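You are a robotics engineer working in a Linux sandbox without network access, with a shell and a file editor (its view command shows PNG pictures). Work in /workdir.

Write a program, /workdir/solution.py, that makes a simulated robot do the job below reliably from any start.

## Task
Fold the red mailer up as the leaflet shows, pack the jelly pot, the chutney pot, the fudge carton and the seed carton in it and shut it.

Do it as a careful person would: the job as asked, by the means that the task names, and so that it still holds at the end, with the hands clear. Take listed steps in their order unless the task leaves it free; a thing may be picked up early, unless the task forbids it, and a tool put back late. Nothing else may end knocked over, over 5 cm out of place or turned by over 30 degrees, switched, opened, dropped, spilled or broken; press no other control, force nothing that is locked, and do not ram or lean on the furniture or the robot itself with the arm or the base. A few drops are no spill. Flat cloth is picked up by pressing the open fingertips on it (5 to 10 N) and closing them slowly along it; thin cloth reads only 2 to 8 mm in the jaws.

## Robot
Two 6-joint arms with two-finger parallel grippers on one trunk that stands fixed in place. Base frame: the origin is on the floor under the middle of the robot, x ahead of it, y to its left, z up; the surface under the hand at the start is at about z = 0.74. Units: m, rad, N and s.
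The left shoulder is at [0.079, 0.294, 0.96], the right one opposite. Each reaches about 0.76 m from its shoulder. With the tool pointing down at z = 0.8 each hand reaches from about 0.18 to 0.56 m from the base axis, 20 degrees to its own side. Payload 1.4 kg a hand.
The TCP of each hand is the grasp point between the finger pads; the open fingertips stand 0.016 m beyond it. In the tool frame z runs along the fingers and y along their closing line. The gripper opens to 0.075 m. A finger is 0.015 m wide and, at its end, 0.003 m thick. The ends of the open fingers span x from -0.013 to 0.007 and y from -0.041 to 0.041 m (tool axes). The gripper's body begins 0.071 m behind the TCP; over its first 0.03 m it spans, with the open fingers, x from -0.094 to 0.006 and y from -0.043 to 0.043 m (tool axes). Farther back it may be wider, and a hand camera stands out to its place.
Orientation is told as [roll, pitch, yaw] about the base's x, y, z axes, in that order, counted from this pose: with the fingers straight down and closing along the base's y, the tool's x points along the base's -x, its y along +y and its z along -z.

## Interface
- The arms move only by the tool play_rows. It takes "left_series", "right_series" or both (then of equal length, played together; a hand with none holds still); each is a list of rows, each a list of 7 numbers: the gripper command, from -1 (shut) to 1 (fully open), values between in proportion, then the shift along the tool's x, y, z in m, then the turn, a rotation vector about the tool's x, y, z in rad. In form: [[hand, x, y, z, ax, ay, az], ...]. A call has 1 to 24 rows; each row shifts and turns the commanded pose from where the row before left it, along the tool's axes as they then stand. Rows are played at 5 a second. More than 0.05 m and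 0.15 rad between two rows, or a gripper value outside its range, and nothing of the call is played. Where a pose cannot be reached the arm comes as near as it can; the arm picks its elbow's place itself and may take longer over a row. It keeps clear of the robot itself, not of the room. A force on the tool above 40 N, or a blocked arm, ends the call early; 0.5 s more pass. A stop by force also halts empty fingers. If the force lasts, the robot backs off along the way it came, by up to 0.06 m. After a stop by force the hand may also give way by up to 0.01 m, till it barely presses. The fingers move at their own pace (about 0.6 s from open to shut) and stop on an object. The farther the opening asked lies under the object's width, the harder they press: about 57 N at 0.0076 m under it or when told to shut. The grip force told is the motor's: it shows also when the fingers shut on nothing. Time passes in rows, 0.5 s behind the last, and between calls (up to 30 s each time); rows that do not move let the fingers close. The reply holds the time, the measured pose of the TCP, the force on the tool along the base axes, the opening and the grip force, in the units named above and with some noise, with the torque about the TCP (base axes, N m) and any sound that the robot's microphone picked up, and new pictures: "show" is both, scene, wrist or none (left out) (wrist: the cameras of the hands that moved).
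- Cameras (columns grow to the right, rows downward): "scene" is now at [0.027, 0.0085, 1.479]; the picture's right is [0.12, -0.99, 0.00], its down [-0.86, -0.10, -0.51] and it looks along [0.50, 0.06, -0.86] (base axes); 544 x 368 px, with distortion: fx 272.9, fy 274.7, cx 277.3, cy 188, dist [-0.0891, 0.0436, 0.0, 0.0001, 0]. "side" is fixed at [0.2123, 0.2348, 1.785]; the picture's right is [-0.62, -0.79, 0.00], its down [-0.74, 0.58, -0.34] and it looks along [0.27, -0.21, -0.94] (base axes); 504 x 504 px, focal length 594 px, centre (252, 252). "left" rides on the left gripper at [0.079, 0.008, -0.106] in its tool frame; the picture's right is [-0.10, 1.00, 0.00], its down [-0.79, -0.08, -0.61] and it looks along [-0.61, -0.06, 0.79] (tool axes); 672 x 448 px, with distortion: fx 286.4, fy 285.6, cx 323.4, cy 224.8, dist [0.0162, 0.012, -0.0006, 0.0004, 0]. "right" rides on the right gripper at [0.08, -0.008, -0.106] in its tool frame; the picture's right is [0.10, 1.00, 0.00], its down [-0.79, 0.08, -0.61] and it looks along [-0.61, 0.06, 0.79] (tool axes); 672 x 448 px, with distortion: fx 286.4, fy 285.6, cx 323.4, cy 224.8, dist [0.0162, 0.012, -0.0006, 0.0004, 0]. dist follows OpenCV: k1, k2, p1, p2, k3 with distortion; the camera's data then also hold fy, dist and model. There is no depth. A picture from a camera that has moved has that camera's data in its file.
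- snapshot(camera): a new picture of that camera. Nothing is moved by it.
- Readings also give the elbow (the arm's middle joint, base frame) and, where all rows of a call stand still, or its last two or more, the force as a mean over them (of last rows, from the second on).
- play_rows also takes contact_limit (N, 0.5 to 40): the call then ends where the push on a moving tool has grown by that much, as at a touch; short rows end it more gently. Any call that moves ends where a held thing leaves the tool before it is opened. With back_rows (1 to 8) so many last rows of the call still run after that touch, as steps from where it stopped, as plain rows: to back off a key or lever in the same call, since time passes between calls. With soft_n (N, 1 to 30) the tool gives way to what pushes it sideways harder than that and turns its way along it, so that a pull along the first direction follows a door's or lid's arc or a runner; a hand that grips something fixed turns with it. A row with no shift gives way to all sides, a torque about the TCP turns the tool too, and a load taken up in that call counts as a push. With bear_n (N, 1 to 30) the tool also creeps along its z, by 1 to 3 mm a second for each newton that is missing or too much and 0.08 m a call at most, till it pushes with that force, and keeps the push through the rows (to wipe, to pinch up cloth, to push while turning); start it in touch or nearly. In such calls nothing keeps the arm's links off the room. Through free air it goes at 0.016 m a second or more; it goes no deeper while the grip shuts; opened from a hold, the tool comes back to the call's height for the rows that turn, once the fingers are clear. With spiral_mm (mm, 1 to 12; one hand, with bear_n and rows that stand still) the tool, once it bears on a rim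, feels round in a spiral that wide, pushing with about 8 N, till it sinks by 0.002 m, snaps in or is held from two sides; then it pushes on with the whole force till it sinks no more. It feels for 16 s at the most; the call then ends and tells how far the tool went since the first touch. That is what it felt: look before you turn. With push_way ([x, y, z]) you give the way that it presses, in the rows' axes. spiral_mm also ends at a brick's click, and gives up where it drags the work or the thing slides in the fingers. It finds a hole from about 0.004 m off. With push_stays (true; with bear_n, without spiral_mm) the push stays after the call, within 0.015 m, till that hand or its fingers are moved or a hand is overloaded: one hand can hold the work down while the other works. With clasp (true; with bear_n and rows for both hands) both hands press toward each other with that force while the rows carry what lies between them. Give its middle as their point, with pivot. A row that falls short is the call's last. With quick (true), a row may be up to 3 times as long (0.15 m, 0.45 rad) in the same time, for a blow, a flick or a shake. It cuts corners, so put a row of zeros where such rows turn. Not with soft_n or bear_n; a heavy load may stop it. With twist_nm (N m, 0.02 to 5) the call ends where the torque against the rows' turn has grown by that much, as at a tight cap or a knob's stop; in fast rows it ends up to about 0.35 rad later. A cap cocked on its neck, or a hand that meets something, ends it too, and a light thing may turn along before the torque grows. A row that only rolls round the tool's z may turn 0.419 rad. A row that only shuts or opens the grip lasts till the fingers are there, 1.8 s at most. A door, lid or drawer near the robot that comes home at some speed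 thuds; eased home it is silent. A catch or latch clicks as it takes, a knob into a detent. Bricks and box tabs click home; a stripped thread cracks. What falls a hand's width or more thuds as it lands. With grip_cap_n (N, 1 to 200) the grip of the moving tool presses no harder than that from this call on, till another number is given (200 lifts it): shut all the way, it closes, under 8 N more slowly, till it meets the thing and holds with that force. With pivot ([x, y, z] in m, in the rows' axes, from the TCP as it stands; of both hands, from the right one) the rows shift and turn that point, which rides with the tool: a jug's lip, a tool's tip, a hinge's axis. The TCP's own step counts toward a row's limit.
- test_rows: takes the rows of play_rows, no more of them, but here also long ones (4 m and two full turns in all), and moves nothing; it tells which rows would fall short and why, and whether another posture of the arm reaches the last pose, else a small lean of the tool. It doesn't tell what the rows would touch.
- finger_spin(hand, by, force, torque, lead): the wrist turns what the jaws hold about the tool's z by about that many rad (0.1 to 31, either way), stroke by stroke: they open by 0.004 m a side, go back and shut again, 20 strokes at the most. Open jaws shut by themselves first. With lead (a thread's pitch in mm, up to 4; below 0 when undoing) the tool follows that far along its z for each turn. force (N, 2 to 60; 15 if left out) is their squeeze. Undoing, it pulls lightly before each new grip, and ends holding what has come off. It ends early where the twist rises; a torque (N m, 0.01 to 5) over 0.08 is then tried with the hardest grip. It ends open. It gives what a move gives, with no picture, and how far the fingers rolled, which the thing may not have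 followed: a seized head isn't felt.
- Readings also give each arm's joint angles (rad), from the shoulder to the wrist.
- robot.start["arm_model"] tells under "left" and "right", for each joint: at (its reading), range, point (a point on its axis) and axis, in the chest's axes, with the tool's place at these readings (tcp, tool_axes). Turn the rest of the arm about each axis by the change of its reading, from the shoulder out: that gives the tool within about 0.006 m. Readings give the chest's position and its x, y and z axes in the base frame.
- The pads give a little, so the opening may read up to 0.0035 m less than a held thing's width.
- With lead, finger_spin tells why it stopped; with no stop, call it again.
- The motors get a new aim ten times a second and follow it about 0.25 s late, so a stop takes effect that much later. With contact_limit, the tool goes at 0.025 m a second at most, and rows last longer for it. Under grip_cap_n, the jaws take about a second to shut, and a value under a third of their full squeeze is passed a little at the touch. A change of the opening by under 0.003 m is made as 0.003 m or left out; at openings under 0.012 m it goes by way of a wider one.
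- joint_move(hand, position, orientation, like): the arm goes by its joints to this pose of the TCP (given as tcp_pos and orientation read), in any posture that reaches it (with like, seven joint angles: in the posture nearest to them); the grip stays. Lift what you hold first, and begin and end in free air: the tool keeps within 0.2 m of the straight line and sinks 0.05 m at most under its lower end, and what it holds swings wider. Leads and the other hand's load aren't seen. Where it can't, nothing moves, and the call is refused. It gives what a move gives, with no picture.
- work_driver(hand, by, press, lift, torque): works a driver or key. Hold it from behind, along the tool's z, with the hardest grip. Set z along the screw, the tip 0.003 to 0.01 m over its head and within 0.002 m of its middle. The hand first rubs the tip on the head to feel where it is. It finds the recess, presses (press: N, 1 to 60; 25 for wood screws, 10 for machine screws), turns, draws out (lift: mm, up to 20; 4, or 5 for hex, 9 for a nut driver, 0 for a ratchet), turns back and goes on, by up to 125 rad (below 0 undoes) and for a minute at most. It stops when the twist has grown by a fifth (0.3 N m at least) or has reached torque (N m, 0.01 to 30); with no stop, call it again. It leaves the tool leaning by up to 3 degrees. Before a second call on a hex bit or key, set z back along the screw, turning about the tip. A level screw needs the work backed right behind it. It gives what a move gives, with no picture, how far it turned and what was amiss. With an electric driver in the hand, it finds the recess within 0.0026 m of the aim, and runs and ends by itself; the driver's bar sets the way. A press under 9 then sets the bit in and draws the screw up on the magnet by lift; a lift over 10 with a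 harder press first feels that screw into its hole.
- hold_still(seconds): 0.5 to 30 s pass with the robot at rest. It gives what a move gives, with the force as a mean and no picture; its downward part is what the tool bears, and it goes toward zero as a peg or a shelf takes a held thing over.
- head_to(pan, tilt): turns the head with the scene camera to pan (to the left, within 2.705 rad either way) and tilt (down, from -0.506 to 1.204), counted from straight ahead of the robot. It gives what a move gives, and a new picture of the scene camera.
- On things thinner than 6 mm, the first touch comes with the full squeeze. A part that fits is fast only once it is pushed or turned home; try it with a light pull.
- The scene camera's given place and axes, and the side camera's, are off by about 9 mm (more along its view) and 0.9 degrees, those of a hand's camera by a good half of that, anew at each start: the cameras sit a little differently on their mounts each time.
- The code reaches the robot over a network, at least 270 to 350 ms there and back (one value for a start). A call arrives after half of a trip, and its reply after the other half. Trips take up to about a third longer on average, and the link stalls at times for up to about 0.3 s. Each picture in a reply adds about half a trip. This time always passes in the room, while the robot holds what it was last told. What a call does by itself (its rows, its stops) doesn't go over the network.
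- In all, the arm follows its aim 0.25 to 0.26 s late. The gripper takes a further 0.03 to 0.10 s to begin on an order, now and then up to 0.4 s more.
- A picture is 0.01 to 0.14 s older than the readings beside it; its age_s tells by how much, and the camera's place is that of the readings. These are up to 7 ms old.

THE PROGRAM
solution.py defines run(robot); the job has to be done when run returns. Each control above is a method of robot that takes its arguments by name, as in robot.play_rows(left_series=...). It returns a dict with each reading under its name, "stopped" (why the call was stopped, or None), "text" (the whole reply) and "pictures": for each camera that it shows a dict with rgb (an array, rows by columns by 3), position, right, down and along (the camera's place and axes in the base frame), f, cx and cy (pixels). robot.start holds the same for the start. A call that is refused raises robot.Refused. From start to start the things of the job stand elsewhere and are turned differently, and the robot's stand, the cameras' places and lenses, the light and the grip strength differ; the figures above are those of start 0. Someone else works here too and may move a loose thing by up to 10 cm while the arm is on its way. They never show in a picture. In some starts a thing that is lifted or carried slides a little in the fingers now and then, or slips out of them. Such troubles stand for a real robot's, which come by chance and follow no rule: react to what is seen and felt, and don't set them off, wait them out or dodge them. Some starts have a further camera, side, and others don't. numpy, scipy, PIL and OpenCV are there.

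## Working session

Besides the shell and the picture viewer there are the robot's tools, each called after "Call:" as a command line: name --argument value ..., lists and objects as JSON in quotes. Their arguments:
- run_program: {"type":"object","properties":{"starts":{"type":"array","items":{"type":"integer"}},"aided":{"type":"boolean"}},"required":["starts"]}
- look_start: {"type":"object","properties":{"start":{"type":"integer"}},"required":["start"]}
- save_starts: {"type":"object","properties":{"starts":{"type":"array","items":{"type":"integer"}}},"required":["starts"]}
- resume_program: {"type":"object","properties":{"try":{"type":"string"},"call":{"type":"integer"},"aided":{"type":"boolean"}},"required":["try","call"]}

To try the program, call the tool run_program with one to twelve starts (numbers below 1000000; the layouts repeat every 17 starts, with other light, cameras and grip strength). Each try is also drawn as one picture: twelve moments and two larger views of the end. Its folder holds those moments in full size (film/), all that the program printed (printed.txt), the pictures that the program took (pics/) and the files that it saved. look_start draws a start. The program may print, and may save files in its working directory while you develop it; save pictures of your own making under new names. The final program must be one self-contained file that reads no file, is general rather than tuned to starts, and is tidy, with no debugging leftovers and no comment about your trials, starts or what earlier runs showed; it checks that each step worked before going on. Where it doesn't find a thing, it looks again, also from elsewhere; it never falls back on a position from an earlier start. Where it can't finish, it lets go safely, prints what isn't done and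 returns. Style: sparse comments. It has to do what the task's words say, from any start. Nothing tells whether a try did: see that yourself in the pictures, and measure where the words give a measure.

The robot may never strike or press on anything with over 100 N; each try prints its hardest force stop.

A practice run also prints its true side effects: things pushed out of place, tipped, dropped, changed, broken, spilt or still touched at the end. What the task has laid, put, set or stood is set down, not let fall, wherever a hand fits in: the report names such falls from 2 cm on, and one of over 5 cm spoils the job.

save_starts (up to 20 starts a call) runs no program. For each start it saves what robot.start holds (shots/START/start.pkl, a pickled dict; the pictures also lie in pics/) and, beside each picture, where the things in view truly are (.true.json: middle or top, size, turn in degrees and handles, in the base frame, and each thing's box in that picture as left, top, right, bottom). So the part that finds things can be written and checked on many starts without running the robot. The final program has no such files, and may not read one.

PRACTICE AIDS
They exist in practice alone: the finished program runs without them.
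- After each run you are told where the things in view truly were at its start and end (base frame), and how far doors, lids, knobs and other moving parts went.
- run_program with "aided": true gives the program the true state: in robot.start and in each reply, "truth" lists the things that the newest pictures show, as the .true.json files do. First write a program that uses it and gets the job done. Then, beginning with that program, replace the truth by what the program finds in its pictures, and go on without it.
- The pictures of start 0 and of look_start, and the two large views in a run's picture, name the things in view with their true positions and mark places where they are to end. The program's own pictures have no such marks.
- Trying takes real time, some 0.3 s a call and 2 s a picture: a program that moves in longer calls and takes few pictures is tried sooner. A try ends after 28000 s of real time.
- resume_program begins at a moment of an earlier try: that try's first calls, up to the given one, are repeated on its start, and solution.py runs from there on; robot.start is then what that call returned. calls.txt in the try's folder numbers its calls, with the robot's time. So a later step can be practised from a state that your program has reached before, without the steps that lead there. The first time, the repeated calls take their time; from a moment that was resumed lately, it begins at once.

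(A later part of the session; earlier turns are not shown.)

```bash
cd /workdir && ls && wc -l src/*.py
```

```text
__pycache__
dev.py
exp
geo.py
mk.sh
mk2.sh
mont.py
pics
rect.py
runs
shots
solution.py
src
start0
t1.py
t2.py
t3.py
tips.py
tmp
   77 src/debug.py
  126 src/fold.py
   92 src/job.py
   94 src/kin.py
  144 src/model.py
  127 src/motion.py
  205 src/track.py
  143 src/walls.py
   84 src/xlib.py
 1092 total
```

```bash
cd /workdir && cat src/kin.py src/model.py src/motion.py
```

```text
import re

import numpy as np
import cv2
from scipy.spatial.transform import Rotation as Rot

R0 = np.diag([-1., 1., -1.])
SIDE = {'left': 1., 'right': -1.}
Q_LO = np.array([-2.583, -1.536, 0.035, -1.536, 0.035, -2.059])
Q_HI = np.array([3.019, 2.059, 3.054, 1.536, 3.107, 2.059])


def vec(*a):
    return np.array(a, float)


def unit(v):
    v = np.asarray(v, float)
    return v / np.linalg.norm(v)


def rotv(v):
    return cv2.Rodrigues(np.asarray(v, float))[0]


def logr(R):
    return Rot.from_matrix(R).as_rotvec()


def rx(deg):
    return rotv([np.radians(deg), 0, 0])


def ry(deg):
    return rotv([0, np.radians(deg), 0])


def rz(deg):
    return rotv([0, 0, np.radians(deg)])


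def wrap(a, half=np.pi):
    return (a + half) % (2 * half) - half


def fk(hand, q, links=False):
    s = SIDE[hand]
    pts = [(.06, .3 * s, .96), (.08, .3 * s, .96), (.08, .3 * s, 1.224), (.325, .3 * s, 1.284),
           (.399, .3 * s, 1.284), (.399, .3 * s, 1.284)]
    axes = [(0, 0, -s), (0, 1, 0), (0, 1, 0), (0, 1, 0), (0, 0, s), (-s, 0, 0)]
    R, t, out = np.eye(3), np.zeros(3), []
    for p, a, d in zip(pts, axes, np.asarray(q) - [0, 0, np.pi / 2, 0, np.pi / 2, 0]):
        p, J = np.array(p), rotv(np.array(a) * d)
        out.append((R @ p + t, R @ np.array(a, float)))
        t = t + R @ (p - J @ p)
        R = R @ J
    pose = R @ vec(.5653, .3 * s, 1.24) + t, R @ np.array([[0, 0, 1.], [0, 1, 0], [-1, 0, 0]])
    return (*pose, out) if links else pose


def ik(hand, p, R):
    """Joint angles for a TCP pose and the least room left to a joint's end (rad, below 0: out of reach)."""
    s = SIDE[hand]
    w = p + R @ vec(-.044, 0, -.1663) - vec(.06, .3 * s, .96)
    az = np.arctan2(w[1], w[0])
    T = rotv([0, 0, -az]) @ R
    z = T[:, 2]
    side = np.arcsin(np.clip(z[1], -1, 1))
    pitch = np.arctan2(-z[2], z[0])
    X = rotv([0, 0, -side]) @ rotv([0, -pitch, 0]) @ T[:, 1]
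    roll = np.arctan2(X[2], X[1])
    r, h = np.hypot(w[0], w[1]) - .02 - .074 * np.cos(pitch), w[2] + .074 * np.sin(pitch)
    a, b, d = .264, np.hypot(.245, .06), np.hypot(r, h)
    over = max(0., d - (a + b))
    d = min(d, a + b - 1e-9)
    q2 = np.arctan2(r, h) - np.arccos(np.clip((a * a + d * d - b * b) / (2 * a * d), -1, 1))
    q3 = np.pi - np.arccos(np.clip((a * a + b * b - d * d) / (2 * a * b), -1, 1)) + np.arctan2(.06, .245)
    q = vec(-s * az, q2, q3, pitch - q2 - q3 + np.pi / 2, np.pi / 2 + s * side, -s * roll)
    room = min((q - Q_LO).min(), (Q_HI - q).min(), q3 - .45 - 10 * over)
    return q, room


def jacobian(hand, q, point):
    links = fk(hand, q, True)[2]
    return np.array([np.r_[np.cross(a, point - o), a] for o, a in links]).T


KP = vec(80, 80, 80, 10, 10, 10)


def loaded(hand, p, R, point, force):
    """The command under which the soft arm stands at p, R while its point pushes with that force."""
    q = ik(hand, p, R)[0]
    return fk(hand, q + jacobian(hand, q, point)[:3].T @ force / KP)


# The mailer. Its frame: u to the right, v toward the lid, w up from the table.
CARD = .003


def _mirror(half):
    return half + [(-u, v) for u, v in reversed(half)]


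def _panels():
    notch = [(10.5 * np.sin(a), -116.5 + 10.5 * np.cos(a)) for a in np.radians([15, 45, 70, 90])]
    corner = [(62 + 25 * np.cos(a), 259.5 + 25 * np.sin(a)) for a in np.radians([0, 22, 45, 68, 90])]
    ear = [(100, 62.5), (149, 62.5), (154, 66), (154, 99.5), (128.5, 113.5), (100, 115.5)]
    out = {'base': (None, (0, 0), (1, 0), _mirror([(103, -59), (103, 59)])),
           'front': ('base', (0, -59), (-1, 0), _mirror(notch + [(100, -116.5), (100, -59)])),
           'back': ('base', (0, 59), (1, 0), _mirror([(100, 59), (100, 117.2)])),
           'lid': ('back', (0, 117.2), (1, 0), _mirror([(92, 117.2), (92, 232)])),
           'tuck': ('lid', (0, 232), (1, 0), _mirror([(87, 232)] + corner))}
    for s, n in ((1, 'R'), (-1, 'L')):
        for name, parent, at, poly in (
                ('fear', 'front', 100, [(u, -v) for u, v in ear]),
                ('bear', 'back', 100, ear),
                ('outer', 'base', 103, [(103, -60.5), (161.2, -60.5), (161.2, 60.5), (103, 60.5)]),
                ('top', 'outer' + n, 161.2, [(161.2, -56.5), (168, -56.5), (168, 56.5), (161.2, 56.5)]),
                ('inner', 'top' + n, 168, [(168, -56), (222.5, -53.5), (222.5, 53.5), (168, 56)]),
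                ('wing', 'lid', 92, [(92, 119.5), (102, 123), (112, 131), (122, 142), (133, 157), (140, 170),
                                     (140, 208), (92, 225)])):
            out[name + n] = (parent, (s * at, 0), (0, -s), [(s * u, v) for u, v in poly])
    table = {}
    for name, (parent, at, axis, poly) in out.items():
        poly = np.array(poly, float) / 1000
        if cv2.contourArea(poly.astype(np.float32), True) < 0:
            poly = poly[::-1]
        table[name] = (parent, vec(at[0] / 1000, at[1] / 1000, CARD / 2), vec(*axis, 0), poly)
    return table


PANELS = _panels()
NAMES = list(PANELS)
HINGES = NAMES[1:]
SLOTS = [np.array([(s * .093, t * .019), (s * .098, t * .019), (s * .098, t * .043), (s * .093, t * .043)])
         for s in (1, -1) for t in (1, -1)]


def frames(ang):
    """Each panel's turn and shift from the flat blank, for hinge angles in degrees."""
    out = {'base': (np.eye(3), np.zeros(3))}
    for name in HINGES:
        parent, at, axis, _ = PANELS[name]
        R, t = out[parent]
        J = rotv(axis * np.radians(ang.get(name, 0.)))
        out[name] = (R @ J, t + R @ (at - J @ at))
    return out


def inside(poly, pts):
    a, b = poly, np.roll(poly, -1, 0)
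    x, y = pts[:, :1], pts[:, 1:2]
    cross = ((a[:, 1] > y) != (b[:, 1] > y)) & (
        x < a[:, 0] + (y - a[:, 1]) * (b[:, 0] - a[:, 0]) / (b[:, 1] - a[:, 1] + 1e-12))
    return cross.sum(1) % 2 == 1


def _cut_edges(step=.004):
    """Points on the blank's cut edges: panel, place, outward normal."""
    rows = []
    loops = [(k, PANELS[n][3], 1) for k, n in enumerate(NAMES)]
    loops += [(0, p if cv2.contourArea(p.astype(np.float32), True) > 0 else p[::-1], -1) for p in SLOTS]
    for k, poly, sign in loops:
        for a, b in zip(poly, np.roll(poly, -1, 0)):
            size = np.linalg.norm(b - a)
            n = max(1, int(size / step))
            out = sign * vec(b[1] - a[1], a[0] - b[0]) / size
            for p in a + np.outer((np.arange(n) + .5) / n, b - a):
                beyond = (p + .0007 * out)[None]
                if sign < 0 or not any(inside(PANELS[m][3], beyond)[0] for m in NAMES):
                    if not (abs(p[0]) > .22 and .017 < abs(p[1]) < .045):
                        rows.append((k, *p, *out))
    rows = np.array(rows)
    return rows[:, 0].astype(int), rows[:, 1:3], rows[:, 3:]


EDGE_PANEL, EDGE_AT, EDGE_OUT = _cut_edges()


def hidden(F, eye, pts, own):
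    """Which points (mailer frame) another panel hides from the eye."""
    hid = np.zeros(len(pts), bool)
    for k, name in enumerate(NAMES):
        R, t = F[name]
        e, P = R.T @ (eye - t), (pts - t) @ R
        for w in (.0002, CARD - .0002):
            f = (w - e[2]) / (P[:, 2] - e[2] + 1e-12)
            sel = np.flatnonzero((f > 0) & (f < .999) & (own != k) & ~hid)
            if len(sel):
                hid[sel] = inside(PANELS[name][3], e[:2] + f[sel, None] * (P[sel, :2] - e[:2]))
    return hid


class View:
    """A picture with its camera; R and p may be corrected afterwards."""

    def __init__(self, pic):
        self.rgb = np.asarray(pic['rgb'])
        U, _, Vt = np.linalg.svd(np.c_[pic['right'], pic['down'], pic['along']])
        self.R, self.p = U @ Vt, np.array(pic['position'], float)
        self.f = vec(pic['f'], pic.get('fy', pic['f']))
        self.c = vec(pic['cx'], pic['cy']) - .5
        self.k = np.array(pic.get('dist', np.zeros(5)), float)
        self.h, self.w = self.rgb.shape[:2]
        self.img = cv2.GaussianBlur(self.rgb.astype(np.float32), (0, 0), .6)

    def pixels(self, Q):
        xy = Q[:, :2] / np.maximum(Q[:, 2:], 1e-3)
        r2 = np.minimum((xy ** 2).sum(1, keepdims=True), 3.)
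        k1, k2, p1, p2, k3 = self.k
        tang = 2 * xy * (xy @ vec(p2, p1))[:, None] + r2 * vec(p2, p1)
        return (xy * (1 + r2 * (k1 + r2 * (k2 + r2 * k3))) + tang) * self.f + self.c

    def project(self, P):
        return self.pixels((np.atleast_2d(P) - self.p) @ self.R)

    def rays(self, px):
        K = np.array([[self.f[0], 0, self.c[0]], [0, self.f[1], self.c[1]], [0, 0, 1]])
        xy = cv2.undistortPointsIter(np.asarray(px, float).reshape(-1, 1, 2), K, self.k, None, None,
                                     (3, 30, 1e-9)).reshape(-1, 2)
        return np.c_[xy, np.ones(len(xy))]

    def on_level(self, px, z):
        d = self.rays(px) @ self.R.T
        return self.p + d * ((z - self.p[2]) / d[:, 2:])

    def sees(self, px, rim=3):
        return (px[..., 0] > rim) & (px[..., 0] < self.w - 1 - rim) & (px[..., 1] > rim) & (px[..., 1] < self.h - 1 - rim)

    def sample(self, px, img=None):
        px = px.astype(np.float32)
        return cv2.remap(self.img if img is None else img, px[..., 0], px[..., 1], cv2.INTER_LINEAR,
                         borderMode=cv2.BORDER_REPLICATE)


def redness(c):
    return np.log((c[..., 0] + 6) / (c[..., 1] + 6))


TABLE = .74
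TIP = vec(0, 0, .016)
OPEN = .075
UP = vec(0, 0, 1)
FRICTION = np.radians([.17, .6, .4, .28, .37, .3])


def sd(deg):
    return np.sin(np.radians(deg))


def cd(deg):
    return np.cos(np.radians(deg))


def tool(tip, along, camera, at=TIP):
    """The TCP pose that puts the hand's point `at` on tip, with the fingers along and the camera toward camera."""
    z = unit(along)
    x = unit(camera - z * (z @ camera))
    R = np.c_[x, np.cross(z, x), z]
    return tip - R @ at, R


class Trouble(Exception):
    pass


class Arms:
    """Plays ways, lists of (position, axes) or (position, axes, opening), leading each joint by its friction."""

    def __init__(self, robot):
        self.robot, self.now = robot, robot.start
        self.aim = {h: self.pose(h) for h in SIDE}
        self.sent = dict(self.aim)
        self.lead = {h: np.zeros(6) for h in SIDE}
        self.gap = {h: min(OPEN, self.opening(h)) for h in SIDE}

    def pose(self, hand):
        return (np.array(self.now[hand + '_tcp_pos'], float),
                Rot.from_euler('xyz', self.now[hand + '_orientation']).as_matrix() @ R0)

    def point(self, hand, at=TIP):
        p, R = self.pose(hand)
        return p + R @ at

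    def joints(self, hand):
        return np.delete(self.now[hand + '_joint angles'], 2)

    def opening(self, hand):
        return self.now[hand + '_finger_gap']

    def _steps(self, ways, step, turn):
        at = {h: (*self.aim[h], self.gap[h]) for h in ways}
        out = {h: [] for h in ways}
        for k in range(max(len(w) for w in ways.values())):
            to = {h: (*w[min(k, len(w) - 1)], at[h][2])[:3] for h, w in ways.items()}
            spin = {h: logr(at[h][1].T @ to[h][1]) for h in ways}
            n = max(max(np.linalg.norm(to[h][0] - at[h][0]) / step, np.linalg.norm(spin[h]) / turn) for h in ways)
            n = max(1, int(np.ceil(n - 1e-6)))
            for h in ways:
                (p, R, _), (p1, R1, gap) = at[h], to[h]
                a, b = p + R @ TIP, p1 + R1 @ TIP
                for f in np.arange(1, n + 1) / n:
                    Rf = R @ rotv(spin[h] * f)
                    out[h].append((a + (b - a) * f - Rf @ TIP, Rf, gap))
            at = to
        return out

    def _row(self, hand, p, R, gap):
        q = ik(hand, p, R)[0]
        self.lead[hand] = np.clip(self.lead[hand] + np.clip(2 * (q - ik(hand, *self.aim[hand])[0]), -FRICTION, FRICTION),
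                                  -FRICTION, FRICTION)
        (pa, Ra), (pb, Rb), (p0, R0_) = fk(hand, q), fk(hand, q + self.lead[hand]), self.sent[hand]
        shift, spin = R0_.T @ (p + pb - pa - p0), logr(R0_.T @ Rb @ Ra.T @ R)
        shift, spin = [v * min(1, most / (np.linalg.norm(v) + 1e-9)) for v, most in ((shift, .049), (spin, .148))]
        self.aim[hand], self.gap[hand], self.sent[hand] = (p, R), gap, (p0 + R0_ @ shift, R0_ @ rotv(spin))
        return [float(a) for a in (np.clip(2 * gap / OPEN - 1, -1, 1), *shift, *spin)]

    def play(self, ways, step=.033, turn=.125, carrying=False, **options):
        """True if every row was played."""
        steps, k = self._steps(ways, step, turn), 0
        while k < len(next(iter(steps.values()))):
            series = {h + '_series': [self._row(h, *r) for r in rows[k:k + 24]] for h, rows in steps.items()}
            self.now = self.robot.play_rows(**series, **options)
            k += 24
            if self.now['stopped'] or 'out of reach' in self.now['text']:
                for h in ways:
                    self.aim[h] = self.sent[h] = self.pose(h)
                    self.lead[h] = np.zeros(6)
                slip = re.search(r'in row (\d+)[^:]*: the held thing left', self.now['text'])
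                if carrying or not slip:
                    return False
                k += int(slip[1]) - 25
        return True

    def settle(self, *hands, within=.002):
        """Makes up, in free air, for what the hands stand off their aims."""
        for _ in range(2):
            off = {h: self.aim[h] for h in hands
                   if np.linalg.norm(self.aim[h][0] + self.aim[h][1] @ TIP - self.point(h)) > within}
            if not off:
                return
            for h in off:
                self.aim[h], self.sent[h] = self.pose(h), fk(h, ik(h, *self.pose(h))[0] + self.lead[h])
            self.play({h: [to, to] for h, to in off.items()})

    def move(self, hand, *way, **options):
        return self.play({hand: list(way)}, **options)

    def swing(self, hand, to, start=None):
        """A way to a pose along which the joints turn evenly."""
        q0, q1 = ik(hand, *(start or self.aim[hand])[:2])[0], ik(hand, *to[:2])[0]
        n = int(np.abs(q1 - q0).max() / .13) + 1
        return [(*fk(hand, q0 + (q1 - q0) * i / n), *to[2:]) for i in range(1, n)] + [to]

    def raised(self, hand, by):
        p, R = self.pose(hand)
        return p + UP * by, R

    def push(self, hand):
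        """The force that the fingertips put on things, from how far the joints lag."""
        q = self.joints(hand)
        trust = 1 / vec(.45, 1.2, .6, .07, .07, .05)
        J = jacobian(hand, q, self.point(hand))[:3].T * trust[:, None]
        return np.linalg.lstsq(J, KP * (ik(hand, *self.sent[hand])[0] - self.lead[hand] - q) * trust, rcond=None)[0]
```

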